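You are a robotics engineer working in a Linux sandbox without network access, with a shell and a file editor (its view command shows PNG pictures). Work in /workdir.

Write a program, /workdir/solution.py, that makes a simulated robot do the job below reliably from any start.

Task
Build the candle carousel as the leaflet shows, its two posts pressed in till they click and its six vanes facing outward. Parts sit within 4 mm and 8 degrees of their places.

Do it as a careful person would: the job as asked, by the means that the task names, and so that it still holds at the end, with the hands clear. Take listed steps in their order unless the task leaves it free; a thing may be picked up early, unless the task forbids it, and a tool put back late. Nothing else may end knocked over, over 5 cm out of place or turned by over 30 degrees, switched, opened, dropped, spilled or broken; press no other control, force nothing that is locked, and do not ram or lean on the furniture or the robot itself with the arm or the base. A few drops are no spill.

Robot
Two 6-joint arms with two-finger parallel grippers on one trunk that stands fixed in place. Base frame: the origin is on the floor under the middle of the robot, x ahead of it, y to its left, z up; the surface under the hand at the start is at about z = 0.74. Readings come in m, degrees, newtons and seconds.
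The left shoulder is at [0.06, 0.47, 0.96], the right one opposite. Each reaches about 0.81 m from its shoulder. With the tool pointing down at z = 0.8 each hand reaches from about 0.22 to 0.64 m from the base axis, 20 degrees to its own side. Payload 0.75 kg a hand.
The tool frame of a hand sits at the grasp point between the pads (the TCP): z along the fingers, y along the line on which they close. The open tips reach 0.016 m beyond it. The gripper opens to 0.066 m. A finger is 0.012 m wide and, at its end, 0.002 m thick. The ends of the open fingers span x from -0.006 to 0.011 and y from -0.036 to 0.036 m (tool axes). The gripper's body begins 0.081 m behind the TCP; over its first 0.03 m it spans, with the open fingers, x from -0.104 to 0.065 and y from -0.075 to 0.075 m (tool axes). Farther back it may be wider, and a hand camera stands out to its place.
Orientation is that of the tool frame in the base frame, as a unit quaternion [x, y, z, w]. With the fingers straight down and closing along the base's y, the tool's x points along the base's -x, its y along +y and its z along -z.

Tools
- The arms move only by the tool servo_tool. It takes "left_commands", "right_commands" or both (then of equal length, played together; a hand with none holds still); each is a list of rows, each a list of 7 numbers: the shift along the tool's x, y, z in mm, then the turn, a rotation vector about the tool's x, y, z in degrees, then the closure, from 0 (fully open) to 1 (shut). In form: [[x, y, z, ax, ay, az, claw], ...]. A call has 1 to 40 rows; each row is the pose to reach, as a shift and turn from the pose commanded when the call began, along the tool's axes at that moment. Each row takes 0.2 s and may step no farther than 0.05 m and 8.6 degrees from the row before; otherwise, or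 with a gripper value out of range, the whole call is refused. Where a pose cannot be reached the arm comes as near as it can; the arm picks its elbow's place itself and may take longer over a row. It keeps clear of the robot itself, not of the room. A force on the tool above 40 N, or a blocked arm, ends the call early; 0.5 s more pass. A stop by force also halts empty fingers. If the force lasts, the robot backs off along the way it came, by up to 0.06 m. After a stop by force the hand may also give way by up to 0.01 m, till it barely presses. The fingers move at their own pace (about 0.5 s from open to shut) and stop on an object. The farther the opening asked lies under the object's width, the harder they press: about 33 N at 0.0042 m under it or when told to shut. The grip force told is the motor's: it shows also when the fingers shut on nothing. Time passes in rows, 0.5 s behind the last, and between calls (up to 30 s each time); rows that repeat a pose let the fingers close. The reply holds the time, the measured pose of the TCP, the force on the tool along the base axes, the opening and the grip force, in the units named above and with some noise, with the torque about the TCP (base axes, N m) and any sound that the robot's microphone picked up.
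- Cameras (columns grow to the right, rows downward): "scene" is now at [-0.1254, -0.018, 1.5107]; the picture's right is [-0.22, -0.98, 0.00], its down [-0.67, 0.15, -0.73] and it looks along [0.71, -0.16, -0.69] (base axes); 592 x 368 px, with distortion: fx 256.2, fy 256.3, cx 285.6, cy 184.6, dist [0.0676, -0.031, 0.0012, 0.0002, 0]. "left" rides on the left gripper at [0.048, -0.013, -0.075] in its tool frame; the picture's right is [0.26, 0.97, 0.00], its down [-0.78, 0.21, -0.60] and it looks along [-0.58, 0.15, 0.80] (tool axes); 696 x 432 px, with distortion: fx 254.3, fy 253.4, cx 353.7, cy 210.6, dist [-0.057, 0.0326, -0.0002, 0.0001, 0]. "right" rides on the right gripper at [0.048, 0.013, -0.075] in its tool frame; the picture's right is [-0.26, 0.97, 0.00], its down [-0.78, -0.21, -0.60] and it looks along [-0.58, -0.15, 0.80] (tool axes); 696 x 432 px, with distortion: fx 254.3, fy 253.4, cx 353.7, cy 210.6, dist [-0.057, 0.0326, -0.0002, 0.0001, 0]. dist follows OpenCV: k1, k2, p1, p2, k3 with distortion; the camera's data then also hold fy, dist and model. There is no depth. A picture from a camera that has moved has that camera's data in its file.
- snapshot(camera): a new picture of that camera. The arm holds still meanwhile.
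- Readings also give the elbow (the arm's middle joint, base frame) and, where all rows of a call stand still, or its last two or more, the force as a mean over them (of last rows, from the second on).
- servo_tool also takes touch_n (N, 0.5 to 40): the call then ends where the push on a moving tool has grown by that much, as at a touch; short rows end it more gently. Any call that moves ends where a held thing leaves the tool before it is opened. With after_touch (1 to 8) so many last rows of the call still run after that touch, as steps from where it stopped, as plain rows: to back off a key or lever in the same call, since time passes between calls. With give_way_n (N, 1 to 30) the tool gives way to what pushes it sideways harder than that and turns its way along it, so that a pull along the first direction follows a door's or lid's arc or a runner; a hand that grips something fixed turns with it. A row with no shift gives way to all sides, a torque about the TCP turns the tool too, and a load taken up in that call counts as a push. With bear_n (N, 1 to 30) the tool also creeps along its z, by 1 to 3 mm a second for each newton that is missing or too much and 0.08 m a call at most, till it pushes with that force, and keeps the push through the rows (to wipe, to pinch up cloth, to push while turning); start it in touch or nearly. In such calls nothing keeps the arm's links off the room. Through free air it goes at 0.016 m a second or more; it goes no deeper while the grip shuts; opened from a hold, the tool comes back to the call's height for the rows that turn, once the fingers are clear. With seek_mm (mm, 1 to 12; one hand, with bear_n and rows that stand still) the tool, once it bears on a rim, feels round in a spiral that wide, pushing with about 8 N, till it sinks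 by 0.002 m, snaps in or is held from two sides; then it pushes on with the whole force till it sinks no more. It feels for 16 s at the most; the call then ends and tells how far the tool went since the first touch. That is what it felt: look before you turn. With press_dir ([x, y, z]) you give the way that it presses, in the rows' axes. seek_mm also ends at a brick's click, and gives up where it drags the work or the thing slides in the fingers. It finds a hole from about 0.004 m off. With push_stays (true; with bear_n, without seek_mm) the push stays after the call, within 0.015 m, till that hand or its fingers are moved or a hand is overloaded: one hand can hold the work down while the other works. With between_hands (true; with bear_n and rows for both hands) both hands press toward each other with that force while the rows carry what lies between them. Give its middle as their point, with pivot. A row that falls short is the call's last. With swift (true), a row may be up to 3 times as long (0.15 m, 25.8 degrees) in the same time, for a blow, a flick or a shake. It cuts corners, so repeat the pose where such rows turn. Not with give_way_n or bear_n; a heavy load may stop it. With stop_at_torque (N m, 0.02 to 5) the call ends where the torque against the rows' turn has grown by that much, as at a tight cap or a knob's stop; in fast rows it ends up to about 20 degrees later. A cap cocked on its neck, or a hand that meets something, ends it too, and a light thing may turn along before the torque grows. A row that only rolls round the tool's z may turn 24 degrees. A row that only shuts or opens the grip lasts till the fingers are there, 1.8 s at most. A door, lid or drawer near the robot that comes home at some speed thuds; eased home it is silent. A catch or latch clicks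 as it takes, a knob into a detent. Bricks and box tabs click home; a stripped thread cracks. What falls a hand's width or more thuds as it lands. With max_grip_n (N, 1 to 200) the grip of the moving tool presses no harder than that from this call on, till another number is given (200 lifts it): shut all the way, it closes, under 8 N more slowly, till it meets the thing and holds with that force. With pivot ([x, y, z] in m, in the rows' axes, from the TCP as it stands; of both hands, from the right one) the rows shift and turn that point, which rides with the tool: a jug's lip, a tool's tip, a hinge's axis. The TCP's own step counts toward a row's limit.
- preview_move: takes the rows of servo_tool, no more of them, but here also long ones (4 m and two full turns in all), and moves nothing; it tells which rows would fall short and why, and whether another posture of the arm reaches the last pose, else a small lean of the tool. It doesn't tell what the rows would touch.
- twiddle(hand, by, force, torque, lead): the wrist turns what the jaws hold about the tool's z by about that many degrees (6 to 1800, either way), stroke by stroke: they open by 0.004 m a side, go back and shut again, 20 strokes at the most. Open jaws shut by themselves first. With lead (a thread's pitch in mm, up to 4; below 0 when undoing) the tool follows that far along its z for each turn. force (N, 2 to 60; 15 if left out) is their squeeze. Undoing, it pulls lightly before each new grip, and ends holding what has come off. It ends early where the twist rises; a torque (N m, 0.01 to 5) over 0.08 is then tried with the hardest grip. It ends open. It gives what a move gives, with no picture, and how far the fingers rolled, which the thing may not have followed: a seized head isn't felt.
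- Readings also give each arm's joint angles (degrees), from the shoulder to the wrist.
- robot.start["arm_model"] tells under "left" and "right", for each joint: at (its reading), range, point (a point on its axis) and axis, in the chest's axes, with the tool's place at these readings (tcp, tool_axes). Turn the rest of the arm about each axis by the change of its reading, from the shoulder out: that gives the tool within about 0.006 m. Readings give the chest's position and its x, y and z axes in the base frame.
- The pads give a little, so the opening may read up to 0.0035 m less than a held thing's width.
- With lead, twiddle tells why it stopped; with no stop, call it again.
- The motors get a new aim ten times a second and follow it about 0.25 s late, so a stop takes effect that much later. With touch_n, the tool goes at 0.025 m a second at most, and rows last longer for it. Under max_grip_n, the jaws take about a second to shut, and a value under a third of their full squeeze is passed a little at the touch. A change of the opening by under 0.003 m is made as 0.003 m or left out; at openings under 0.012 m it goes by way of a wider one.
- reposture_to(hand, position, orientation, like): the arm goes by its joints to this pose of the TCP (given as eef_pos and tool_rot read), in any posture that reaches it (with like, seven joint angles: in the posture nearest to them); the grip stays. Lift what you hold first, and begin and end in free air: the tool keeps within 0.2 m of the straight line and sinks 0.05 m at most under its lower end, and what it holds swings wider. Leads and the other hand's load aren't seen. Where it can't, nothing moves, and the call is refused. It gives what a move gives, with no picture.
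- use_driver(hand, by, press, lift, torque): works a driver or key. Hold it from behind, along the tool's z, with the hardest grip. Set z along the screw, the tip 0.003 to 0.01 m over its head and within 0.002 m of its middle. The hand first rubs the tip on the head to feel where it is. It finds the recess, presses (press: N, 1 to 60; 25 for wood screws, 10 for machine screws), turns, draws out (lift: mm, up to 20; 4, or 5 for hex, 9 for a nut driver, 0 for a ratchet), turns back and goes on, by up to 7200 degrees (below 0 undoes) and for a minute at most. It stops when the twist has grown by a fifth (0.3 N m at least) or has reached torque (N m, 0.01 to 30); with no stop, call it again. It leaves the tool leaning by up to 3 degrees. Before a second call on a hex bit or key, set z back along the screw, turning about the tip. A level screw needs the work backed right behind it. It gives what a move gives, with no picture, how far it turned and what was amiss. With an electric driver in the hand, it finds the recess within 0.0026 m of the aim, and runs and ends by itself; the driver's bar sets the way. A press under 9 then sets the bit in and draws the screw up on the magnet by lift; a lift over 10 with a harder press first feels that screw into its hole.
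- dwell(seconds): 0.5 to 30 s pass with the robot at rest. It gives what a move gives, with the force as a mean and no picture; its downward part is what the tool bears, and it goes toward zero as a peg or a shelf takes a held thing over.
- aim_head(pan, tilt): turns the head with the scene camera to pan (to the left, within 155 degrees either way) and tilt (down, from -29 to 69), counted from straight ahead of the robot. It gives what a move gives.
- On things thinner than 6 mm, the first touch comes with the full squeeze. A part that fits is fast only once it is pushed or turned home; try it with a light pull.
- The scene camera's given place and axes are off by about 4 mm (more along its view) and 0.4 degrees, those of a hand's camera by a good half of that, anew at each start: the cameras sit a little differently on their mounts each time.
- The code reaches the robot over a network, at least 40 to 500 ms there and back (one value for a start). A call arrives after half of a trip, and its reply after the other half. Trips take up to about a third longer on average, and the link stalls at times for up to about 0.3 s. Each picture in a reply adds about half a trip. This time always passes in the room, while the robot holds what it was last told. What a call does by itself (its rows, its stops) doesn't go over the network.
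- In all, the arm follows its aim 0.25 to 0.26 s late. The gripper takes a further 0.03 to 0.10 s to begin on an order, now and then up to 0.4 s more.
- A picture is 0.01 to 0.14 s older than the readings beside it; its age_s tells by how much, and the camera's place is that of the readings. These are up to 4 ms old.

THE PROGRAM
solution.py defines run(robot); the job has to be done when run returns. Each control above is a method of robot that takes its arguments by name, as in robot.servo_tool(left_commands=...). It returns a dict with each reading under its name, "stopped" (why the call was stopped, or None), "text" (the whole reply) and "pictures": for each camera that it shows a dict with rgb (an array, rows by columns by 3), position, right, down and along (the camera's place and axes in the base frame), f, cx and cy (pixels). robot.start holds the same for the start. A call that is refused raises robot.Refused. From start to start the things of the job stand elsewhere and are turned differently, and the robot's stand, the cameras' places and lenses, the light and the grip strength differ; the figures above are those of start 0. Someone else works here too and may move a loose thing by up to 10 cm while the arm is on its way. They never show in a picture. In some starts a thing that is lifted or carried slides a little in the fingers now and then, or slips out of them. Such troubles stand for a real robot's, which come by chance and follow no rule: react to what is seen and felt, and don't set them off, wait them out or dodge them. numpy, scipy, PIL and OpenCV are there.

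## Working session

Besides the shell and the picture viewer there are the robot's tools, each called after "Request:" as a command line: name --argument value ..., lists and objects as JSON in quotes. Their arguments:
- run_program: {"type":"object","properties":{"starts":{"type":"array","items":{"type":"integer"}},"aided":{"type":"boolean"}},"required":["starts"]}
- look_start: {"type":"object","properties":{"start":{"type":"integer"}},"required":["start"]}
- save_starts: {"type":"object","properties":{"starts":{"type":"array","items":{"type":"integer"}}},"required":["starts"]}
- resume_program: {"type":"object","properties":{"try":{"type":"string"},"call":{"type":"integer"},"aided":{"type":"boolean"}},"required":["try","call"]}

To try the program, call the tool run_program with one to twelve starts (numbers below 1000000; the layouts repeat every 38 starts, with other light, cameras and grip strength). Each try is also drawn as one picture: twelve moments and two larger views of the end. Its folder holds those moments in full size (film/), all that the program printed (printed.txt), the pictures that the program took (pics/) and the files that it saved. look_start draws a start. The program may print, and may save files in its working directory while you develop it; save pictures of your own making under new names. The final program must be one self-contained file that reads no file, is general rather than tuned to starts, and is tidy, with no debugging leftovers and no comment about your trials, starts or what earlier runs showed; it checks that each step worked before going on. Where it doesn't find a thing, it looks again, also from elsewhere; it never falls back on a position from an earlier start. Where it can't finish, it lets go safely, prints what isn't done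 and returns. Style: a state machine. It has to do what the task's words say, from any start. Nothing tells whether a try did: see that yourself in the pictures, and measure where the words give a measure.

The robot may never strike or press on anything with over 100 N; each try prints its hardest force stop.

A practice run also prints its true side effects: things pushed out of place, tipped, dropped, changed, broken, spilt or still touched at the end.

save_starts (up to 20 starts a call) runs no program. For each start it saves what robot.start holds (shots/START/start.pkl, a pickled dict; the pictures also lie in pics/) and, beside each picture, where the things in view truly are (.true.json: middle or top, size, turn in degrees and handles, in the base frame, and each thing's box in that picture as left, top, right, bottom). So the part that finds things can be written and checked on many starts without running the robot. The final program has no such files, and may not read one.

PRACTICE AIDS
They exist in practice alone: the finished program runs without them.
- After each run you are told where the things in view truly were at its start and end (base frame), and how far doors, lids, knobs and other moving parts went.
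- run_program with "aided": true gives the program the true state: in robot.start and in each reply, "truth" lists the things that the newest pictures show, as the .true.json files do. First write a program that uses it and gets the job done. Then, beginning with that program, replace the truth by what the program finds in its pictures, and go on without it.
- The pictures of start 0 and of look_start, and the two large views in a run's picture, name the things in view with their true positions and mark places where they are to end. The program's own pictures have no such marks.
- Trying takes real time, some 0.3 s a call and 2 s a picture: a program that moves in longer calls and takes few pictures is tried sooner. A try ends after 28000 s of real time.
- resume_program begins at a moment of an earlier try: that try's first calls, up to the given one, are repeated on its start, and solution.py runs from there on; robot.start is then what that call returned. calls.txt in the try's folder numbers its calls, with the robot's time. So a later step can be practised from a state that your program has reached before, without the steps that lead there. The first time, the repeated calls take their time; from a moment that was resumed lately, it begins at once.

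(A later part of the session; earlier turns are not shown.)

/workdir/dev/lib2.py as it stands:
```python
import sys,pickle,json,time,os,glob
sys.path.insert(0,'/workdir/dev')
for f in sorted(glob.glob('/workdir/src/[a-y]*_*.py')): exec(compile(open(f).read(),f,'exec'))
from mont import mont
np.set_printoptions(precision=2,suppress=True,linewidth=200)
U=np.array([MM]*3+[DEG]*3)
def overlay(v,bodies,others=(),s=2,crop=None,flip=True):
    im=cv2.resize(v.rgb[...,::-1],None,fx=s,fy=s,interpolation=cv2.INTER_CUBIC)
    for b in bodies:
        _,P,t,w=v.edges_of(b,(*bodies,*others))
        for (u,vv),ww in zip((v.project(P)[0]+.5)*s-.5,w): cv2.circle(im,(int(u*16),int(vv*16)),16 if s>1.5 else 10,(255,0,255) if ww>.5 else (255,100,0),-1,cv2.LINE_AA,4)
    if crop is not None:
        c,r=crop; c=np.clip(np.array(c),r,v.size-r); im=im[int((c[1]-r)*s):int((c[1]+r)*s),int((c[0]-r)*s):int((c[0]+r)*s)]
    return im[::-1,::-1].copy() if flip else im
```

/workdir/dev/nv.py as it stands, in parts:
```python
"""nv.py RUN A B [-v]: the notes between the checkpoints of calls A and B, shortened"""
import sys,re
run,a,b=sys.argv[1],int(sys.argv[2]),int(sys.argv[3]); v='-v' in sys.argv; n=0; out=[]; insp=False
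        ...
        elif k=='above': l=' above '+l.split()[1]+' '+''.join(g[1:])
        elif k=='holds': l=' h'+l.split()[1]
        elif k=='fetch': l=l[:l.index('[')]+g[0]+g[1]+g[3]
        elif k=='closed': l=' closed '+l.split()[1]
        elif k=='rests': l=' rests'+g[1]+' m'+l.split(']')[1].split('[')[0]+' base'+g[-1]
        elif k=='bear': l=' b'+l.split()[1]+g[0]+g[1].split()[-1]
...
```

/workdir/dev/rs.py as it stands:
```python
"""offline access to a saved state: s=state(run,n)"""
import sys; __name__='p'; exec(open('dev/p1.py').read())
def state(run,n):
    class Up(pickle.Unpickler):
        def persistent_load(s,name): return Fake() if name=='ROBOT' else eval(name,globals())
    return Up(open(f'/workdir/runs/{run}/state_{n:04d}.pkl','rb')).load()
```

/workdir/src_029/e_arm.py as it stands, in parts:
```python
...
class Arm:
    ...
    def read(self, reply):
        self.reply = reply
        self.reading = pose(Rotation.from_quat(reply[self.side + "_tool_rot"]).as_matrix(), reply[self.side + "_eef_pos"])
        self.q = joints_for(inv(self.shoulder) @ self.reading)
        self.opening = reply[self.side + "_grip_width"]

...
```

```bash
cd /workdir; python - <<'E'
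s=open('dev/nv.py').read()
s=s.replace("        elif k=='holds': l=","        elif 'out of reach' in l: l=' OOR'\n        elif k=='seated': l=' seat'+g[0]\n        elif k=='holds': l=").replace("' base'+g[-1]","' b'+'[%s %s %s]'%tuple(np.array(g[-1][1:-1].split())[[0,1,5]])").replace("import sys,re","import sys,re,numpy as np")
open('dev/nv.py','w').write(s)
E
python dev/nv.py 029_start38 0 2000 | grep -v "fetch tealight" | cut -c1-520
```

```text
#0 look_round:
#4 take_stock: | OOR
#179 set_down: h0.84 | rests[-152.6 60.1 -1.7] m 0.8 37  b[1 -0.4 -0.4]
!! build_in: a tealight does not sit in its place
#234 mend:
#302 fetch: |fetch post left 0.1 [100.3 320.3 3.9][1.4 -1.4 79.4][0.2 -0.2 -0.9] closed 14mm h0.71 | above right [2.2 2.1 0.8] p[0.5 0.6 -0.2]^ p[-0.1 -0.2 -2.2] coax[0 -0.2 -6.5] push[0.5 -0.6 1.5][0.4 -0.6 0] | rests[1.4 73.9 7.6] m 0.8 229  b[2.3 2.5 1.1] | seat[0.4 -0.6 2.2 -0.2 -0.2 -0.4]
#345 click:
press left 0.4 [0.3 -0.3 -0.9] b6[-1.4 -0.1 1]5.1] b13[-1.3 -0.3 1]7.8] b20[-1.8 -0.2 0.8]14.9] | [367] servo_tool: heard: snap b26[-2 -0.3 -0.8]19.3]
#371 fetch: |fetch post left 4.5 [100.8 270 3.9][3.7 3.7 102][0.6 0.6 -0.5] closed 14mm h0.83 | above right [1.9 1.8 1.2] p[1.6 2 1.5]^ p[-2.8 1.2 2.1]^ p[1.6 -2.6 0.1] p[0.4 0.1 -9.7] | rests[4.6 -70.8 7.6] m 0.7 231  b[2.8 1.3 1.8] | seat[-0.5 -0.1 2.1 0.2 0.1 -75.8]
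#413 click:
press right 0 [-0.1 0.1 -1] b6[1.3 2.5 0]1.3] b13[1.3 3.1 0]2.7] b20[0.1 4.3 -0.6]14] | rests[5.6 -70.5 8.5] m 0.8 117  b[3 0.9 1.6]
!! click: a post did not click
#435 mend:
#437 click:
press right 0.3 [0 0.1 -1] b6[-3.5 -0.7 -1.1]-1] b13[-4.7 -0.4 -1.8]13.5] | rests[6.1 -71.7 8.6] m 0.7 117  b[2.9 1.1 1.4]
!! click: a post did not click
#458 mend:
#460 click:
press right 0.4 [-0.1 0 -1] b6[2.5 -0.8 -1]1.9] b13[4.5 0.2 -1.4]8.1] | rests[4.9 -69.6 7.5] m 0.7 117  b[3 1 1.5]
!! click: a post did not click
#475 mend:
#477 click:
press right 0.6 [0.1 0.1 -1] b6[3.8 0.1 -0.1]6] b13[3.2 1 0]9] b20[2.7 4.6 -0.5]12.1] | rests[6.3 -71.9 8.6] m 0.7 118  b[3.1 1.1 1.5]
!! click: a post did not click
#494 mend:
#496 click:
press right 0.7 [-0.1 0 -1] b6[1.2 2.7 -1]6.8] b13[1.3 2.8 -0.8]3.4] | [508] servo_tool: heard: snap b20[0.9 1.9 -2.3]15.9]
#512 fetch: |fetch rotor left 2.9 [12.2 342.2 -0.1][1 3.7 80.4][0 0.6 -0.8] closed 13mm h0.56 | above right [4 2.3 2] p[-1.9 -0.3 2.4]^ p[0.7 -0.4 6.5]^ p[1.2 -0.7 1] p[-0.3 0.1 -5.2] push[0.1 -0.3 0.9][-0.7 -0.1 -0.2] | rests[3.7 2.4 3.8] m 0.7 321  b[4.1 2.4 2] | seat[0 0.4 0.7 -0.1 -0.2 164.1]
#555 fetch: |fetch tree left 4.4 [100.9 165 9.1][2.2 -1.2 32.7][0.5 -0.2 -0.9] |revolve rotor 60 1 right rotor 0.3 [-0.5 2 79.4] [0.3 0 -0.9] closed 13mm | turned 60.1 -32.9
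#570 fetch: |fetch tree left 0.5 [100.9 165 9.1][2.2 -1.2 32.7][0.5 -0.2 -0.9] closed 12mm h0.75 | above right [3.9 2.1 1.8][0.1 0 -32.9] p[-4.3 2.8 1.7]^ p[0.8 -1.1 3]^ p[3.5 2.3 -0.2] p[1.7 -2.7 1.1] p[-0.2 -0.6 0.2] p[-0.9 -2.1 0.6] p[1.8 2.8 -3.6] push[-0.3 -2.5 0.2][-0.7 -0.9 5.2] | rests[-24.4 11.7 21.5] m 0.7 183  b[3.7 2 2] | seat[-0.1 -0.4 -0.1 0.3 0 30.8]
#624 fetch: |fetch tree left 6.2 [100.7 215.2 9.3][2.4 -0.7 32.7][0.5 -0.1 -0.9] |revolve rotor -150 1 right rotor 3.7 [-1.4 1.4 79.4] [-0.1 0.3 -0.9] closed 13mm | turned -150 -168.9
#647 fetch: |fetch tree left 1.3 [100.7 215.2 9.3][2.4 -0.7 32.7][0.5 -0.1 -0.9] closed 12mm h0.70 | above right [4 2.2 2][1.3 0.7 -170.9] p[-0.9 -2.8 6.7]^ p[-0.2 1.1 2.5]^ p[-0.3 -0.9 -2.8] push[0.4 -1.4 5][-1.4 0.3 -2.5] push[0.8 -1.4 0.1][-2.2 3.1 -3.2] | rests[-24.4 -6.1 22.2] m 0.8 180  b[4.1 1.9 2] | seat[-0.2 0.7 0 0.8 -0.1 145.8]
#694 align: |revolve rotor 78.5 1 right rotor 0.5 [-1.8 1 79.4] [0.4 -0.1 -0.9] closed 13mm | turned 78.3 -87.0
#725 fetch: |fetch bridge right 1.1 [110.2 -225.3 11.9][0 -24.5 2.5][0 0.3 -1] closed 23mm h0.80 | above left [4 2.1 1.9][-1.5 -2 -86.1] p[1.3 1.6 7.5]^ p[-2 2 -0.3]^ p[-0.8 3.6 1.1] p[1.4 -0.4 -1.6] coax[0.8 -2.5 1] p[-0.7 0 0.1]
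!! build_in: the right arm is at the end of its reach
#767 mend: h0.77 h0.82 closed 23mm h0.82 | above right [3.9 1.9 1.9][-2.9 -1.6 -86.9] p[-1.3 -0.3 2]^ p[0.5 -0.1 4.5]^ p[0.2 -0.3 -2.6] p[-2.1 0.5 1.8]^ p[-1.9 1.7 1.9]^ p[1.9 -3.2 2.2] p[3.3 -1.1 1.9] p[2 -1.5 1.8] p[0.8 2.1 -1.8] coax[0.3 2.6 -1.8] coax[1.3 2.4 -2] p[4.3 -3.5 2.8] p[-0.7 -1.8 2.1] p[1.1 -0.6 2.4] p[-0.1 0 2.7] p[0.2 -0.8 2.6] p[0.5 0.3 2.7] p[0 -0.4 2.8] p[1.1 -2.1 2.7] p[0.3 0 2.7] p[0.1 0.2 2.9] p[0 -1.5 3] p[-0.3 -1.3 3.2] p[3.1 0 3.3] p[-1.1 -1.9 3.4] p[-0.5 1.1 3.2] p[1.9 1.1 3.3] p[0.2 -1.7
!! build_in: a bridge does not find its way in
#934 mend: h0.82 h0.85 closed 23mm h0.82 | above left [5.3 -1.9 1.3][-0.6 -2.4 -87.9] p[0.5 -1.5 3]^ p[0.1 -0.7 2.2]^ p[0.1 -0.1 -3.3] p[-1.3 -2 2.2]^ p[0.7 -1.3 3.2]^ p[-0.6 0.8 9] p[0.5 0.8 3.1] p[-1 1 -4.1] push[0.4 1.2 0.2][0.4 0.3 0] | rests[5.6 -2 123.7] m 0.8 260  b[5.2 -2.9 0.9] | seat[0.3 0.9 0.5 1.6 -0.5 179.9]
#1003 fetch: |fetch hub right 2.1 [-41.2 185.3 0.3][-0.8 -3.1 20.2][0.5 0.5 -0.8] closed 19mm h0.76 | above left [5.6 -3.1 1][-0.7 -2.1 -100.2] p[2.8 -0.4 5.1]^ p[1.5 0 5.8]^ p[1.2 0.3 0.7] p[0.6 -1.9 0.8] p[1 -1.8 1.9] p[2.3 0.1 1.1] p[0.5 2.2 0.7] p[-0.7 -0.6 2.1] p[1.5 1.9 0.8] p[0.9 3.3 0.8] p[-2.8 1.7 0.7] p[-0.4 -0.3 0.7] p[-0.4 -6.4 0.6]
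!! build_in: a hub does not find its way in
#1076 mend: h0.76
!! build_in: a hub cannot be made out in the fingers
#1090 mend: h0.25
#1095 examine: h0.78 h0.76 closed 15mm h0.78 | above right [5 -3.3 1.5][0.1 -0.1 -123.1] p[0.7 0.4 2.4]^ p[1.5 -3.4 3] p[0.2 -0.2 -7.6] push[-1.9 2.3 0.4][0.9 -0.1 -0.1] | rests[3.3 -2.2 143.9] m 0.8 224  b[5.2 -2.3 1.1] | seat[0.2 1.9 0.9 -0.7 -0.8 -119.8]
#1157 fetch: |fetch vane left 0.8 [-137 14.5 2.4][0 -2 29.4][0.4 -0.2 -0.9] closed 11mm h0.77 | above right [4.4 -2 1.1][-0.4 0.1 -28.6] p[-0.1 -0.4 -1.9]^ coax[-0.1 -0.4 -3.4] push[-0.8 -0.4 5][-0.9 2.6 1.2] push[-0.5 -0.3 0.8][-0.9 0.6 4] | rests[-25.1 -18.3 142.6] m 0.7 214  b[3.7 -1.4 1.3] | seat[0.1 0.1 1.1 0.3 1.6 0.4]
#1202 fetch: |fetch vane right 1.1 [-140.2 -150.4 1.2][0 0 30][0 0.3 -0.9] closed 11mm h0.70 | above left [4.4 -2.1 1.4][-2.4 -1.5 -30.1] p[4.9 -0.9 7.3]^ p[1.1 0 0.8]^ p[2.4 0.6 7] p[0.1 -0.3 -3.7] push[1.8 -0.8 6.1][-1.3 -1.4 1] push[0.8 -0.5 6.1][-0.3 -3.5 -0.6] push[0.8 -0.3 5.2][-0.1 -3.6 -0.8] push[0.9 -0.3 4.7][-0.3 -3 -0.8] | rests[34.6 -17.4 143] m 0.7 206  b[5 -1.3 1.3] | seat[0.2 -0.4 1 -0.5 1 0.1]
#1264 fetch: |fetch vane right 4.4 [9.5 -200.7 7.1][49 2.5 27.3][0.1 0.5 -0.9] closed 1mm h0.80 h0.75 closed 11mm h0.75 | above right [4.5 -1.7 1.1][0.7 -2.2 -28] p[-0.5 -1.4 6]^ p[1.4 1.4 0.2]^ p[0.2 0 -1.1] coax[0.4 -0.2 -0.6] p[1.3 -0.4 0.2] p[-0.5 -0.3 -3.5] push[-0.4 -0.5 1.9][-0.2 -1.4 -1] push[-0.2 -0.3 0.4][-1.1 -0.8 -0.5] | rests[-25.1 12.1 144.1] m 0.7 182  b[4.7 -1.4 0.5] | seat[1.3 1.4 0.8 2.6 -0.8 -0.7]
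#1345 fetch: |fetch vane right 5.5 [17.9 -326 7.2][0 3 7.5][-0.2 0 -1] closed 6mm h0.78 h0.79 closed 11mm h0.66 | above right [5.7 -2.8 1][-1 -2.1 -28.2] p[-0.8 -0.2 4.8]^ p[5.5 -4 10.3] p[-0.4 -0.1 -10] push[-0.3 -0.8 2.4][0.9 0.8 0.1] push[-0.4 -0.3 0.6][1.4 0.7 0.1] | rests[3.4 29.1 143.7] m 0.7 200  b[5.9 -3.2 0.8] | seat[-0.9 1.8 0.4 2.9 0.8 -0.3]
#1416 fetch: |fetch vane right 8.6 [-94.1 -285.7 6.6][51 2.5 27.3][0.3 -0.6 -0.8] closed 1mm h0.81 h0.83 closed 6mm h0.79 h0.52 closed 11mm h0.74 | above left [6.2 -3.2 0.3][-1.7 -0.2 -28.6] p[-0.1 -1 2.8]^ p[-1.3 0.6 1.4]^ p[0.2 -0.2 -2] coax[0.3 -0.3 -8.4] push[0.1 -0.2 1.1][-2.4 0 0.1] | rests[7.1 -36.3 143.1] m 0.8 180  b[6 -3.2 0.2] | seat[-0.4 0.2 0.8 0.2 1.5 0]
#1497 fetch: |fetch vane right 9 [-166.4 -330.9 3.5][0 3 7.5][-0.3 -0.1 -0.9] |revolve hub 90 1 right vane 2.2 [0 1 30] [0.5 0.1 -0.8] closed 11mm | turned 89.5 58.6
#1513 fetch: |fetch vane right 4.9 [-166.4 -330.9 3.5][0 3 7.5][-0.3 -0.1 -0.9] closed 6mm h0.62 h0.73 closed 11mm h0.77 | above right [5.5 -3.2 1.2][0.6 -2.9 58.4] p[1.5 0.7 3.6]^ p[0.3 0.2 1.4]^ p[0.2 0 -4.1] push[0.4 0.6 0.9][1.7 -0.4 -0.4] | rests[-10.3 24.4 144.7] m 0.8 189  b[5.5 -3.2 1.2] | seat[-0.3 -0.1 1 -0.1 1.6 0]
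#1572 align: |revolve hub -27.2 1 right vane 1.1 [-0.9 0 23.1] [0.1 0.1 -1] closed 11mm | turned -26.7 31.7
#1587 inspect: |inspected [('base', [5.1, -2.7, 0], np.float64(1.2)), ('rotor', [5.5, -2.4, 4], np.float64(-54.6)), ('hub', [5.4, -4.3, 143.2], np.float64(31.8))]
#1599 align:
!! align: no hand can turn the rotor
#1599 mend:
#1602 align:
!! align: no hand can turn the rotor
#1602 mend:
#1604 align:
!! align: no hand can turn the rotor
#1604 mend:
#1606 align:
!! align: no hand can turn the rotor
#1606 mend:
#1607 inspect: |inspected [('base', [5.3, -2.6, 0], np.float64(1.2)), ('rotor', [5.7, -2.3, 4.2], np.float64(-53.9)), ('hub', [5.4, -4.4, 143.1], np.float64(31.8))]
#1619 wind_up:
!! The carousel is built.
#1622 None: |peak MB 315
```

```bash
cd /workdir; t(){ python dev/nv.py 029_start$1 0 3000 | grep -B1 -A2 '^!!' | grep -v '^--' | grep -v '^#[0-9]* mend:$' | cut -c1-$2; }; echo 90; t 90 420; echo; echo 69; t 69 420
```

```text
90
#153 set_down:
!! set_down: a post had to be left on the mat
#160 seek: | found [-130.9 -33.8 8.9] [-0.9 -0.5 0] [-243.5 -95.4 20.2]
#170 fetch: |fetch tealight left 41 [174.9 255.2 7.4][2.2 -0.6 8.1][0.4 0 -0.9]
!! fetch: a tealight is not where it was
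#181 seek: | found [269.2 278.7 -0.5] [0 0 1] [175.7 254.9 7.4]
#190 fetch: |fetch tealight left 41.9 [269.2 278.7 -0.5][2 -1.1 8.1][0.6 -0.4 -0.7] closed 36mm h0.84 | above right [1.9 -1.1 -0.8] p[-0.1 1.2 2.7]^ p[0 1.2 2.3]^ p[0.6 -0.3 -1.9] coax[0 -0.7 -2.5] coax[0.1 -0.9 -2.5] p[2.8 -1.1 0.9] p[1 -0.2 -2.3] coax[1.1 -0.1 -2.5] coax[1.1 0 -2.6] push[1.1 -0.1 2.3][0 -2.4 -1] push[1.1 0.1 2.3][0.1 -2.9 -1.4] push[1.2 -0.1 2][-0.1 -3.1 -1.8] | base sought 0.3 0.9 132.8 [-6.4 4.7 
!! build_in: a tealight did not stay where it was put
#265 seek: | found [51.7 -39.6 12.1] [0 0 1] [59.7 -44.6 13.9] | seat[1.3 0.7 0.1 -0.4 -1.5 1.6]
press left 0 [0 -0.1 -1] b6[0.3 -2.8 0.6]0.8] b13[0.3 -3.3 0.4]10.5] b20[-1.2 -5 0.1]12.3] | rests[-1.5 74.6 8.3] m 0.7 117  b[-5.8 3.5 -2.9]
!! click: a post did not click
#332 click:
#351 fetch: |fetch post right 2.6 [-130.9 -33.8 8.9][5.2 0 82][0.5 0.1 -0.8] | OOR | OOR | OOR | OOR | OOR | OOR | OOR | OOR | OOR | OOR | OOR | OOR | OOR | OOR | OOR | OOR | OOR | OOR | OOR | OOR | OOR | OOR | OOR | OOR | OOR | OOR | OOR | OOR | OOR | OOR | OOR | OOR | OOR
!! fetch: the right hand does not get to a post
#400 fetch: |fetch post right 3.6 [-130 -33.8 7.5][5.7 -1.5 104][0.1 0.1 -1] closed 14mm h0.72 | above left [-6.7 3.1 -2.4] p[0.1 -0.3 4.6]^ p[-0.1 1.5 0.3] p[0.3 0.2 -4.8] push[0.4 0.2 0.5][0.2 0.3 -0.2] | rests[-9.7 -68.6 5.7] m 0.7 226  b[-6.9 2.8 -2.2] | seat[0 0.6 0.1 0 0.2 -0.4]
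press right 0.2 [0.2 0.2 -1] b6[2.8 1.4 2]1.6] b13[3.2 2 1.9]8.4] b20[3.2 2.1 1.8]16.6] b26[2.5 1.9 1.4]16.6] b31[1.8 1.4 1.1]31.5] b34[1.4 2.3 1.4]31.4] | rests[-8.5 -67.8 5.4] m 0.8 118  b[-6.6 3.3 -2.2]
!! click: a post did not click
#460 click:
press right 0.8 [0.4 0 -0.9] b6[1 2 2.1]0.8] b13[0 1.9 1.6]6.7] b20[-0.7 1.5 1.6]15] b26[-1.1 1.3 1.4]24.9] b31[-1.6 2.5 1.5]24.2] b34[-2 2.7 1.4]33.5] | rests[-8.8 -68.7 6.1] m 0.7 111  b[-6.9 3 -2]
!! click: a post did not click
#483 fetch: |fetch post left 4.1 [-9.8 -68.2 134.6][3.3 1.9 39.6][0.6 -0.3 -0.8] closed 15mm h0.72 h0.77 closed 14mm h0.73 | above left [-6.7 3.4 -2.1] p[-0.3 0.3 2.3]^ p[-0.8 0.2 -0.4] p[0.3 0.3 -0.6] p[-0.3 0.7 -0.4] p[-0.7 -0.5 -0.6] p[-3 2 0.9] p[-1.1 0.2 -0.3] p[-1.6 0.5 0.3] p[0.3 2 1.8] p[-0.3 -0.5 -3.7] push[0.1 0.1 1.8][0 0.3 0.1] | rests[-10.2 -67.5 7.2] m 0.7 238  b[-7.1 4 -2.6] | seat[0.2 0.5 1.9 0.2 -0.2
press right 0.2 [0.3 0.1 -1] | rests[-10.1 -67.8 7.6] m 0.8 114  b[-7.3 3.7 -2.6]
!! click: a post did not click
#592 click:
#673 fetch: |fetch tree left 0.4 [100.5 165.4 9.2][1.5 -0.9 32.3][0.3 -0.2 -0.9] closed 12mm h0.75 | above right [-7.6 5.6 -2.6][0.2 -0.2 -55.2] p[0.9 -2.3 13.6]^ p[0.8 -2.6 13.4]^ p[7.5 -3.5 12.2] p[5.9 6.9 -0.9] p[6.1 3.2 -0.1] p[4.5 2.2 0.7] p[4.2 1.3 1.3] p[3.7 0.2 1.5] p[2.8 -1.2 1.6] p[3.4 3.1 1.6] p[-2 9.2 1.3] p[-3.5 8.6 1.6] p[-5.1 1.6 1.6]
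!! build_in: a tree does not find its way in
#745 mend: h0.75 | above right [-6 7.6 -0.5][-3.6 0.1 15.5] p[0.4 -0.5 3.5]^ p[0.7 -1 0] p[0.9 -3 0.1] p[0.6 -0.9 -0.1] p[-0.9 4.3 0.1] p[-7.2 12.2 0]
!! build_in: the left arm is at the end of its reach
#783 mend: h0.80 h0.74 closed 22mm h0.76 h0.77 closed 17mm h0.71 | above right [-6 7.4 -0.8][-3.3 -2 55.5] p[0.1 0.8 1.6]^ p[-0.5 0.6 -6.2] | rests[-24.1 -16.1 21.9] m 0.7 172  b[-5.8 7 -0.7] | seat[0.1 -0.3 -0.3 0.3 -0.3 -161.3]
#849 fetch: |fetch tree left 4.4 [100.4 215.3 9.1][1.5 -0.9 32.3][0.3 -0.2 -0.9] |revolve rotor 90 1 left rotor 1.1 [-1.4 -1.4 79.4] [0.1 -0.3 -0.9] closed 13mm | turned 89.9 141.7
#948 fetch: |fetch bridge right 2.3 [110.2 -225.1 12][0 1.4 3][0 0.7 -0.7] closed 23mm h0.83 | above left [-5.8 7.9 -0.7][-3.4 -0.8 94.6] p[0.3 1.8 6.5]^ p[1.8 1.9 5]^ p[1.2 0.9 1.6] p[1 -0.2 1.6] p[0.1 -0.3 2.4] p[0.4 1.7 5.2] p[1.5 2.2 3.7] p[1.1 2.2 1.8] p[1.7 0.2 3.5] p[2.4 1.7 3.8] p[1.8 -0.2 3] p[-0.9 2 2.1] p[-1.4 2 2.4] p[-1.1 2.1 2.1] p[-0.8 0.8 2.5] p[-0.9 1.5 2.3] p[-1.1 2.6 4.7] p[1.7 3.7 5.8] p[1.2 1.7 3
!! build_in: a bridge does not find its way in
#1076 mend: h0.82 h0.82 closed 23mm h0.77 | above right [-6 7.7 -0.4][-3 2.6 90.1] p[1.9 0.2 3.9]^ p[-0.3 -0.1 2.8]^ p[0 -1.3 -3.6] p[-1.1 -0.4 3.4]^ p[-0.2 -0.1 3.5]^ p[-0.6 -0.4 6.5] p[-1.4 -2.3 -0.4] p[-1.2 -1.4 0.3] p[-0.9 -1.4 -3.8] push[0.7 0 2.7][-2 0.4 -0.2] push[0.7 0.3 0.1][-0.1 0.3 -0.2] | rests[-5.2 10.4 122.9] m 0.8 243  b[-5.8 10 -0.1] | seat[0.6 0.4 0 0.1 -0.1 -0.2]
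#1159 fetch: |fetch hub left 0.3 [-21 184.3 0.2][1.6 0.4 19.3][0.3 0 -0.9] closed 18mm h0.83 | above right [-5.7 10.1 -0.4][-2.8 1.8 84.6] p[1.6 -0.7 1.8]^ p[0.5 -0.3 1.8]^ p[-7.5 2.8 0.8] p[-0.2 -0.3 -4.7] push[-0.3 0 0.4][-0.3 0.8 -0.1] | rests[-5.1 10.2 143.3] m 0.8 233  b[-5.6 10.1 -0.6] | seat[0.1 -0.6 0.4 0.3 0.2 -119.7]
#1243 fetch: |fetch vane right 1.9 [-97.5 -314.1 0.6][-2.5 0 23.7][-0.6 -0.1 -0.8]
!! fetch: a vane is not where it was
#1249 seek: | found [-97.2 -315.6 1] [0.2 -0.1 1] [-95.8 -314.5 -0.3]
#1517 fetch: |fetch vane right 5.4 [3.7 -180.6 7][49 2.5 27.3][0.1 0.5 -0.9] closed 1mm h0.83 h0.81 closed 11mm h0.82 | above right [-5 9.4 -0.1][-2.4 -1 -15.7] p[0.9 0.8 3.6]^ p[0.1 0.6 3.7]^ p[-0.1 -0.5 -0.2] p[0.7 -2.4 0.8] p[1.1 -1.7 0.8] p[0 -0.7 -0.2] p[0.1 0.5 -2.2] coax[0.2 0.4 -2.8] push[0.9 0.4 11.3][0.4 -1 3.1] push[1.2 -0.2 8.2][-0.8 -1.1 3.3] push[1.1 -0.2 7.9][-1.3 -1.3 3] push[0.8 0.3 7.3][0.2 -0.4 2.5
!! build_in: a vane does not sit in its place
#1610 fetch: |fetch vane left 5.2 [24.8 25.7 148.2][0 -5.7 31.5][0.3 -0.4 -0.9] closed 11mm h0.59 | above right [-2.7 5.9 -0.1][1.5 -2.5 -6.4] p[0.4 -3.1 6.2]^ p[-0.6 -0.8 4.9]^ p[2.6 -3.3 1.1] p[4 -5.2 4.9] p[-0.8 0.4 -3.9] push[0.1 1 2.3][1.5 0.7 0.8] push[0.3 1.4 2.2][2.5 0.4 -0.2] | rests[13.8 34.5 145.4] m 0.6 194  b[-1.8 4.2 0.6] | seat[2.3 1.5 1.4 4 -3 -3.7]
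#1687 wind_up:
!! The carousel is built.
#1691 None: |peak MB 318

69
press left 0 [0.1 0 -1] b6[-3 -1 -0.3]1.6] b13[-3.2 -1 -0.4]9.4] b20[-4.1 -1.8 -0.6]11.3] | rests[5.2 67.5 7.8] m 0.7 116  b[3.2 -3.8 -1.1]
!! click: a post did not click
#275 click:
#479 fetch: |fetch tree left 0.5 [100.5 165.3 9.3][1.5 -0.9 32.3][0.3 -0.2 -0.9] closed 12mm h0.74 | above right [1.9 -3.6 -1.3][2.2 0.6 -173.5] p[-1 2.2 2]^ p[0.6 0.2 3.6]^ p[-0.4 -0.1 -2.8] push[-1.5 -3.2 -2][-0.8 -1.1 11.2] | rests[-28.1 -4.6 21.6] m 0.7 138  b[1.9 -3.4 -1.3] | seat[0.4 7.2 -2 -6.8 0.6 -160.9]
!! build_in: a tree does not sit in its place
#519 fetch: |fetch tree right 0.9 [-28.1 -4.6 21.6][1.6 0.4 32.3][0.4 0.1 -0.9] closed 12mm h0.71 | above left [1.9 -3.3 -1.4][1.2 0 -178.5] p[-0.1 0.8 2.5]^ p[-1.3 -9.5 -4.3] p[-3.2 -4.8 -1.9] p[-4.6 -8.1 0.6] p[9 10.3 0.3] p[-5.1 -9.3 1] p[-0.4 2.2 5.7] p[0.4 -1.1 -0.9] coax[-0.4 -1.1 0] p[3.9 8.8 1.1] p[-0.4 1.7 -0.8] coax[-1.2 -0.7 -0.3] p[-1.7 -2.2 -0.1] p[-0.5 -0.7 -0.4] p[-0.6 -0.1 -0.7]
!! build_in: a tree does not find its way in
#600 mend: h0.76 | above left [2.2 -3.4 -1.6][0.1 1.7 149.1] p[1.3 3.5 4.6]^ p[0.5 -2.4 0.8]^ p[-0.7 -1.1 -6] | rests[-24.2 10.7 21.4] m 0.7 186  b[2.3 -3.3 -1.5] | seat[0.3 0.1 -0.1 -0.4 0.1 177]
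#628 align: |revolve rotor -63.2 1 right rotor 0.3 [0 -2 79.4] [0.2 0.3 -0.9] closed 13mm | turned -62.6 89.8
#648 fetch: |fetch bridge right 0.8 [110.2 -225.1 12.2][0 0.5 2.5][0 0.3 -1] closed 23mm h0.86 | above left [1.9 -3.6 -1.6][0.2 -2 90.1] p[-0.3 1 1.1]^ p[4 4.8 4.4] p[-2 1.7 0.2] p[-0.4 -2.4 0] p[0.4 -0.2 -0.2] p[5.7 -1.5 1.2] p[-0.4 4.2 -0.1] p[-2.7 2.7 -0.1] p[-0.2 1.5 0] p[-2 3.4 2.8] p[-1.8 -1 0.5] p[-3.1 0.4 0.4] p[-0.1 -1.3 0.6] p[0.1 0.7 0.9] p[2.5 0.8 0.4] p[1.3 1 0.1] p[4.3 2.4 0.2] p[1.5 0.3 0.3] p[-0.6 1.5
!! build_in: a bridge cannot be made out in the fingers
#762 mend: h0.84
#766 set_down:
!! set_down: a bridge had to be left on the mat
#776 seek: | found [-163.2 80.9 0.3] [0 0 1] [-154.4 75.8 29.2]
#940 fetch: |fetch hub left 1 [15.1 175 0][-0.7 -2.4 19.7][-0.2 -0.4 -0.9] closed 19mm h0.70 | above right [2.7 -6.7 -0.7][0.3 1 86.7] p[0.6 -0.3 2.6]^ p[2.8 -5 1.6] p[1.6 2.1 1.5] p[-0.8 -3.9 3.9] p[3.6 1.1 1] p[0.3 1 0.8] p[0.2 -1.9 1] p[0.4 0.9 1.1] p[0.1 -4.1 1.2] p[-2.5 -1.4 1] p[0 1.3 0.9] p[-1.1 2 0.9] p[-2 0.3 0.9]
!! build_in: a hub does not find its way in
#1019 mend: h0.65 | above right [3.3 -7.1 -0.7][0.1 0 90.8] p[1 -0.8 4.7]^ p[1.2 0.9 0.5]^ p[-0.6 -0.4 -4.8] push[-1.2 -1.3 3.6][-0.5 0.5 0.4] push[0.5 -1.8 0.1][-0.6 0.6 0] | rests[2.5 -7.5 143] m 0.7 337  b[3.2 -7.3 -0.7] | seat[-0.2 0.8 -0.1 -0.3 -0.1 0.2]
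#1055 fetch: |fetch vane right 0.6 [-175.1 -187.2 1.9][0 1 30][-0.2 0 -1] closed 11mm h0.76 | above left [2.9 -6.9 -0.8][-0.2 -0.3 76.8] p[0.1 -0.5 1.2]^ p[0 0 -0.3] p[-0.4 0.5 -0.2] p[-0.5 3.6 2.2] p[0.2 0.6 -1.3] coax[0.1 0.5 -6.1] push[0 0.3 2][1.4 0.8 0.5] push[0 0.2 2.8][0.9 1.2 -0.7] push[0.5 0.2 0.9][-0.3 -0.9 -1.4] | rests[28.9 -29 142.7] m 0.7 206  b[3 -7.3 0.3] | seat[-0.1 0.3 0.9 0.5 1.5 -0.1]
#1300 fetch: |fetch vane right 7.8 [-133.1 -18.7 6.7][32 2.6 27.4][-0.4 -0.3 -0.9]
!! fetch: a vane is not where it was
#1307 seek: | OOR
!! seek: the right arm fell short
#1313 seek: | found [-138.4 -22.9 7.1] [-0.7 -0.8 0] [-134.8 -21.2 4.9]
#1397 wind_up:
!! The carousel is built.
#1400 None: |peak MB 326
```

```bash
cd /workdir; t(){ python dev/nv.py 029_start$1 0 3000 | grep -B1 -A2 '^!!' | grep -v '^--' | grep -v '^#[0-9]* mend:$' | cut -c1-$2; }; echo 41; t 41 330; echo; echo 84; t 84 330
```

```text
41
#431 fetch: |fetch tree left 5.3 [101.1 215.2 9.1][1.1 -4.2 34.5][0.2 -0.8 -0.5] closed 15mm h0.80 | above right [1.2 -0.6 -0.8][-0.2 0.1 -62.2] p[1.9 -1.8 6.5]^ p[-0.7 -1.2 5.1]^ p[3.4 0 1.1] p[2.2 -0.6 0.7] p[5.2 1.9 0.3]
!! build_in: the left arm is at the end of its reach
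#470 mend: h0.76 | above right [1.8 -0.8 -0.9][-0.7 3.7 -48.2] p[-1.7 0.6 3.2]^ p[0.6 -1.5 5.4]^ p[3.2 -0.8 1.9] p[4.3 3.1 0.3]
!! build_in: the left arm is at the end of its reach
#500 mend: h0.78 h0.73 closed 22mm h0.68 h0.77 closed 15mm h0.71 | above right [1.3 -0.5 -0.8][-1.1 3.7 -33.1] p[0.4 0.5 3.1]^ p[-0.4 -0.7 0.7] p[3.9 4.6 0.7]
!! build_in: the left arm is at the end of its reach
#563 mend: h0.51
#567 examine: h0.33
!! examine: a tree had to be left on the mat
#583 seek: | found [-129.6 146 15.4] [-0.5 0.8 -0.3] [-122.9 135.3 9.5]
#890 fetch: |fetch vane right 6.1 [-163.7 -379 -5.5][0 -2.5 29.5][0.5 -0.7 -0.5] | OOR
!! fetch: the right arm fell short
#897 fetch: |fetch vane right 7.5 [-163.7 -379 -5.5][0 1.5 35][0 0.2 -1] |revolve hub 60 1 right hub 0.3 [0 0 19] [0 0 -1] | OOR
!! fetch: the right arm fell short
#902 fetch: |fetch vane right 7.8 [-56 -188 7.1][0 1.5 35][0.1 0.2 -1] |revolve hub 60 1 right hub 0.8 [1.2 2.2 19.7] [0.4 0.4 -0.8] closed 19mm | turned 59.8 43.7
#1004 fetch: |fetch vane right 7.9 [182.6 -257.6 7.8][50 2.6 27.4][0.5 0 -0.9] closed 1mm h0.86 h0.78 closed 6mm h0.79 h0.78 closed 11mm h0.77 | above left [1 -0.7 -1][1.3 -3.8 44.6] p[0.6 0.6 5.9]^ p[-0.7 -0.7 -0.1] p[-0.8 0 -0.8] p[1.5 1.1 0.7] p[-0.5 0.4 -1.1] coax[-1 0 -2.8] push[-1.4 0.7 10.1][2.6 1 3] push[-1 0.2 5.9][2 1.
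!! build_in: a vane does not sit in its place
#1105 fetch: |fetch vane right 1.3 [-30.4 10.6 146.4][0.9 0 23.1][-0.1 0.1 -1] closed 11mm h0.69 | above left [3.1 0.3 -0.2][1.1 -3.1 40.1] p[0 -0.6 3.4]^ p[-0.4 -0.3 -0.8] coax[-0.7 0.3 -5.7] push[-0.2 0.9 8.3][3.9 -1 0.5] push[-0.2 0.5 0.7][1.6 -1.5 0.6] | rests[-2 33.2 144.5] m 0.8 186  b[2.6 0.1 -1] | seat[0.1 0.4 1 -0.1 2.3
#1256 wind_up:
!! The carousel is built.
#1259 None: |peak MB 316

84
#43 fetch: |fetch tealight right 0.3 [-185.9 -31.6 -0.1][0 0 9][0 0 -1]
!! fetch: a tealight is not where it was
#48 seek: | found [-149.6 50.5 -0.6] [0 0 1] [-185.4 -32.7 -0.2]
#92 fetch: |fetch tealight left 0.8 [-95 196.7 8][0.3 -0.1 9.1][-0.2 -0.1 -1] closed 0
!! fetch: the fingers missed a tealight
#107 fetch: |fetch tealight right 1.3 [-160.3 199.3 -0.1][0.1 0.5 9.1][0.2 0.5 -0.9] closed 37mm h0.86 | above left [-0.6 -1.2 0.2] p[-0.9 1.5 3.3]^ p[1.5 2.7 6.8]^ p[2.9 2 2.9] p[0.7 0.6 -2.9] push[0.6 0.6 2.1][2.1 -1.3 -0.3] | rests[60.4 42.9 12.2] m 0.8 72  b[1.2 0.9 0.2] | seat[1.1 1.1 0.2 0.8 0.3 -15.4]
#151 fetch: |fetch tealight left 0.8 [-94.1 196.5 7.7][0.3 -0.1 9.1][-0.2 -0.1 -1]
!! fetch: a tealight is not where it was
#157 seek: | found [-91.9 184.8 -0.2] [0 0 1] [-95.4 194.8 7.7]
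#331 fetch: |fetch post left 4 [-104.8 79.6 6.8][0 -5.9 36][-0.1 0.1 -1] closed 14mm h0.79 h0.73 closed 14mm h0.75 | above left [1.8 1.3 0.6] p[-1.3 -1.3 2.7]^ p[-0.1 -0.1 3.2]^ p[1.7 1.3 3.1] p[-3.4 -2.2 0.1] p[3.7 0 -0.1] p[0.2 0.7 0.2] p[2 0.6 -0.2]
!! build_in: a post cannot be made out in the fingers
#401 mend: h0.43 | above left [1.4 0.6 0.2] p[-0.6 -0.6 3.9]^ p[2.1 1.4 4.4]
!! build_in: a post cannot be made out in the fingers
#426 mend: h0.43 h0.48 closed 14mm h0.60 h0.73 closed 14mm h0.79 | above left [1.5 1 0.3] p[1 1.2 4.9]^ p[-0.7 1 4.5]^ p[1 2.1 0.6] p[0.7 2.3 0.8] p[1 -0.6 -0.2] p[0.3 0 -2.5] coax[0 0 -6.8] push[0.3 0.1 1.9][-0.3 -0.3 2] | rests[2.8 -71.3 7.2] m 0.8 185  b[1.7 0.5 0.4] | seat[0.6 0.1 1.8 -0.4 -0.3 107.5]
#517 click:
#1114 wind_up:
!! The carousel is built.
#1117 None: |peak MB 315
```

```bash
cd /workdir; for s in 55 57 84 90; do grep "^\[('" runs/029_start$s/notes.txt | sed "s/'//g; s/\.0//g" | cut -c1-700; echo; done; cat dev/ov.py dev/lp.py; cat dev/p1.py; cat dev/c1.py | head -40
```

```text
[(post, [101, 270, 4]), (post, [100, 320, 4]), (tree, [100, 165, 9]), (tree, [100, 215, 9]), (bridge, [111, -225, 12]), (tealight, [-82, 191, 0]), (tealight, [198, 257, -0]), (tealight, [-164, 14, -0]), (tealight, [-170, 363, -3]), (rotor, [20, 369, -8]), (hub, [15, 175, -0]), (vane, [-140, -281, 1]), (vane, [-172, -82, 7]), (vane, [66, -164, 7]), (vane, [-159, -344, 4]), (vane, [-68, -184, 0]), (vane, [7, -367, -5])]
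[(tree, [36, -12, 23]), (tree, [25, 45, 23]), (bridge, [25, 15, 123]), (tealight, [-35, 54, 12]), (tealight, [85, -23, 13]), (tealight, [-31, -26, 13]), (tealight, [81, 59, 13]), (rotor, [29, 17, 4]), (hub, [24, 16, 144]), (vane, [3, 42, 143]), (vane, [-9, 12, 143]), (vane, [45, -10, 145]), (vane, [-159, -344, 4]), (vane, [35, 47, 146]), (post, [22, 87, 6]), (post, [28, -56, 6]), (vane, [10, -16, 196])]
[(tree, [34, -13, 23]), (tree, [22, 45, 22]), (bridge, [25, 15, 123]), (tealight, [-35, 55, 13]), (tealight, [85, -23, 13]), (tealight, [-31, -26, 13]), (tealight, [81, 59, 13]), (rotor, [25, 16, 3]), (hub, [26, 17, 143]), (vane, [5, 43, 143]), (vane, [-8, 15, 143]), (vane, [46, -10, 145]), (vane, [-159, -344, 4]), (vane, [39, 47, 144]), (post, [22, 87, 6]), (post, [28, -56, 6])]

[(post, [101, 320, 4]), (post, [100, 270, 4]), (tree, [100, 165, 9]), (tree, [100, 215, 9]), (bridge, [110, -225, 12]), (tealight, [-152, 44, -0]), (tealight, [-123, 186, -0]), (tealight, [-150, 268, -0]), (tealight, [-137, 360, -3]), (rotor, [-3, 197, -11]), (vane, [51, -323, 7]), (vane, [-139, -38, 7]), (vane, [-60, -218, 2]), (vane, [-40, -340, 7]), (vane, [-152, -337, 6]), (vane, [171, -271, 7])]
[(post, [1, 72, 6]), (post, [1, -72, 6]), (tree, [100, 165, 9]), (tree, [100, 215, 9]), (bridge, [110, -225, 12]), (tealight, [-57, 41, 13]), (tealight, [60, 42, 13]), (tealight, [58, -41, 13]), (tealight, [-56, -39, 13]), (vane, [51, -323, 7]), (vane, [-139, -38, 7]), (vane, [-60, -218, 2]), (vane, [-40, -340, 7]), (vane, [-152, -337, 6]), (vane, [171, -271, 7]), (rotor, [-10, 408, -8]), (hub, [-1, 197, 0])]

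[(post, [100, 270, 4]), (post, [101, 321, 4]), (tree, [100, 165, 9]), (tree, [101, 215, 9]), (bridge, [110, -225, 12]), (tealight, [-186, -32, -0]), (tealight, [183, 297, -1]), (tealight, [-160, 199, -0]), (tealight, [-95, 197, 8]), (rotor, [-38, 364, -8]), (hub, [15, 175, 0]), (vane, [-25, -150, 1]), (vane, [43, -271, 7]), (vane, [-56, -372, -6]), (vane, [-165, -220, 3]), (vane, [-167, -307, 1]), (vane, [-73, -372, -2])]

[(post, [101, 321, 4]), (post, [101, 270, 4]), (tree, [100, 215, 9]), (tree, [100, 165, 9]), (bridge, [110, -225, 12]), (tealight, [-151, 165, -0]), (tealight, [-130, 320, -0]), (tealight, [-176, -4, -0]), (tealight, [175, 255, 7]), (rotor, [-4, 333, 1]), (hub, [-21, 184, 0]), (vane, [-97, -314, 1]), (vane, [-114, -158, 2]), (vane, [64, -262, 7]), (vane, [25, -385, -6]), (vane, [-191, -279, 10]), (vane, [4, -181, 7])]

"""ov.py RUN KIND N1 N2..: crops round the nearest part of a kind, raw and with the program's estimate (after that picture)"""
exec(open('dev/rs.py').read())
def shots(run):
    L=pickle.load(open(f'runs/{run}/log.pkl','rb')); ns=[n for n,name,kw,o in L['calls'] if name=='snapshot']
    files=sorted(glob.glob(f'runs/{run}/pics/*.png'),key=lambda f:int(os.path.basename(f).split('_')[0]))[-len(ns):]
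    return L['shots'],dict(zip(ns,files))
def view_of(run,n,cache={}):
    if run not in cache: cache[run]=shots(run)
    S,F=cache[run]; s=S[n]; meta=json.load(open(F[n][:-4]+'.json')) if os.path.exists(F[n][:-4]+'.json') else {}
    first=json.load(open(sorted(glob.glob(f"runs/{run}/pics/*_{s['side']}.json"))[0])); pic={**first,**meta,'rgb':cv2.imread(F[n])[...,::-1]}
    v=View(pic,s['T']); v.screens=[Body([*FINGERS,PALM,UPPER_ARM,FOREARM,DECK][k],T,halo=h) for k,T,h in s['screens']]; v.n=n
    later=[m for m in sorted(S) if m>n+1]; v.before=s['parts']; v.after=S[later[0]]['parts'] if later else s['parts']; v.info=s
    return v
def crop(v,part,others=(),size=230,marks=True):
    c,d=v.project(apply(part.T,part.shape.middle)); r=int(np.clip(1.15*part.shape.radius*v.f[0]/d,20,200))
    return cv2.resize(overlay(v,[part] if marks else [],others,s=size/2/r,crop=(c,r)),(size,size))
if sys.argv[0].endswith('ov.py'):
    run,kind=sys.argv[1:3]; ims=[]
    for n in map(int,sys.argv[3:]):
        v=view_of(run,n); p=Part(kind,min((T for k,T in v.before if k==kind),key=lambda T:norm(T[:3,3]-v.T[:3,3])))
        ims+=[crop(v,p,marks=False),crop(v,p)]; cv2.putText(ims[-1],str(n),(3,14),0,.5,(255,0,255))
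    mont(ims,'pics/m.png',6)
"""lp.py RUN N1 N2 ... [-c cols] [-s scale]: the program's pictures at those call numbers, turned upright"""
import sys,glob,os,pickle,cv2,numpy as np
sys.path.insert(0,'/workdir/dev'); from mont import mont
a=sys.argv[1:]; opt=lambda k,d:(lambda i:(float(a[i+1]),a.__delitem__(slice(i,i+2)))[0])(a.index(k)) if k in a else d
cols=int(opt('-c',2)); sc=opt('-s',.9); run=a[0]
ns=[n for n,name,kw,o in pickle.load(open(f'runs/{run}/log.pkl','rb'))['calls'] if name=='snapshot']
files=[f for f in sorted(glob.glob(f'runs/{run}/pics/*.png'),key=lambda f:int(os.path.basename(f).split('_')[0]))][-len(ns):]
if len(a)==1: print([(n,os.path.basename(f).split('_')[1][0]) for n,f in zip(ns,files)]); sys.exit()
ims=[]
for n in map(int,a[1:]):
    k=int(np.argmin(np.abs(np.array(ns)-n))); im=cv2.resize(cv2.imread(files[k])[::-1,::-1],None,fx=sc,fy=sc,interpolation=cv2.INTER_AREA); cv2.putText(im,f'{ns[k]} {os.path.basename(files[k])}',(3,14),0,.5,(255,0,255)); ims.append(im)
mont(ims,'pics/m.png',cols)
exec(open('dev/lib2.py').read())
def note(*a): pass
class Fake:
    start=pickle.load(open('shots/3/start.pkl','rb'))
def staged(by,upto,bx=.48,spin=0):
    """a builder with all seats before `upto` filled and the racked parts at home"""
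    s=Builder(Fake()); s.deck.T=inv(pose(p=(bx,by,MAT_HEIGHT))); s.unknown=[]; s.kit.shape=BENCH
    for a in s.arms: a.stand=s.deck.T@a.shoulder; a.q=a.rest
    for seat in SEATS[:upto]:
        p=Part(seat.kind,s.home(seat)@pose(turn(Z,spin*(seat.kind in PERIODS)))); p.seat,p.parent,p.clicked=seat,s.parent_of(seat),True; p.local=inv(p.parent.T)@p.T; s.parts.append(p)
    for kind in ('post','tree','bridge','rotor'):
        for *at,_ in RACKED[kind][:COUNTS[kind]-len(s.built(kind))]: s.parts.append(Part(kind,pose(p=np.array(at)*MM)))
    if not s.built('hub'): s.parts.append(Part('hub',pose(p=(.015,.175,0))))
    return s
def desc(G): return '%s/%s'%(np.rint(apply(G,TIP)/MM).astype(int),G[:3,2].round(1))
def chain(s,kind,part,verbose=True):
    grasps,spins=GRASPS[kind],SYMMETRY[kind]; goals=s.goals(part,True); later,where=s.prospects(kind,goals); best=(np.inf,)
    for a,arm in enumerate(s.arms):
        c=reaching(arm,part.T@spins,grasps,RISE,s.things(part)); t=c+later[a][:,None]; i,k=np.unravel_index(np.argmin(t),t.shape)
        if t[i,k]<best[0]: best=(t[i,k],a,i,c[i,k])
    if len(best)==1: return 'none'
    tot,a,i,c=best; out='%.1f pick %s %.1f %s'%(tot,'LR'[a],c,desc(grasps.T[i])); pairs=pairings(kind)[0].min(2); spin=goals[where[a,i]][1].spin
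    for _ in range(3):
        p=HANDOVER+grasps.cost[i]+pairs[i]+later[1-a]
        if p.min()<=later[a,i]+1e-9: j=np.argmin(p); out+=' >%.1f %s'%(pairs[i,j],desc(grasps.T[j])); a,i=1-a,j
    return out+' end %.1f spin %d'%(later[a,i],spin/DEG)
if __name__=='__main__':
  for kind,upto in eval(sys.argv[1]):
    for by in (-.158,-.108,-.058,-.008,.042):
        s=staged(by,upto); t=time.time(); print(kind,upto,by,chain(s,kind,s.loose(kind)[-1]),'%.0fs'%(time.time()-t))
__name__='z'; exec(open('dev/z1.py').read())
NAME={'red tealight':'tealight','carousel rotor':'rotor','little tree':'tree','bridge bar':'bridge','vane hub':'hub','carousel vane':'vane','carousel post':'post'}
def truth(st):
    seen={}
    for c in ['scene','left','right']:
        for x in json.load(open(f'shots/{st}/pics/000_{c}.true.json'))['things']: seen[(x['name'],tuple(x['centre']))]=x
    T=list(seen.values()); by=[t for t in T if t['name']=='bridge bar'][0]['centre']; o=np.array([by[0]-.11,by[1]+.225,.749])
    return [dict(kind=NAME[t['name']],c=np.array(t['centre'])-o,tilt=t['tilt'],yaw=t['yaw'],z=np.array(t['foot_top_z'])-.749) for t in T]
STARTS=(0,1,3,9,10,13,14,16,30,32)
def dummy():
    shop=Workshop.__new__(Workshop); shop.arms=[]; shop.kit,shop.room,shop.base=Body(KIT,np.eye(4)),Body(ROOM,np.eye(4)),Body(DECK,pose(p=(-.48,0,-.749))); shop.parts=[]; return shop
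```

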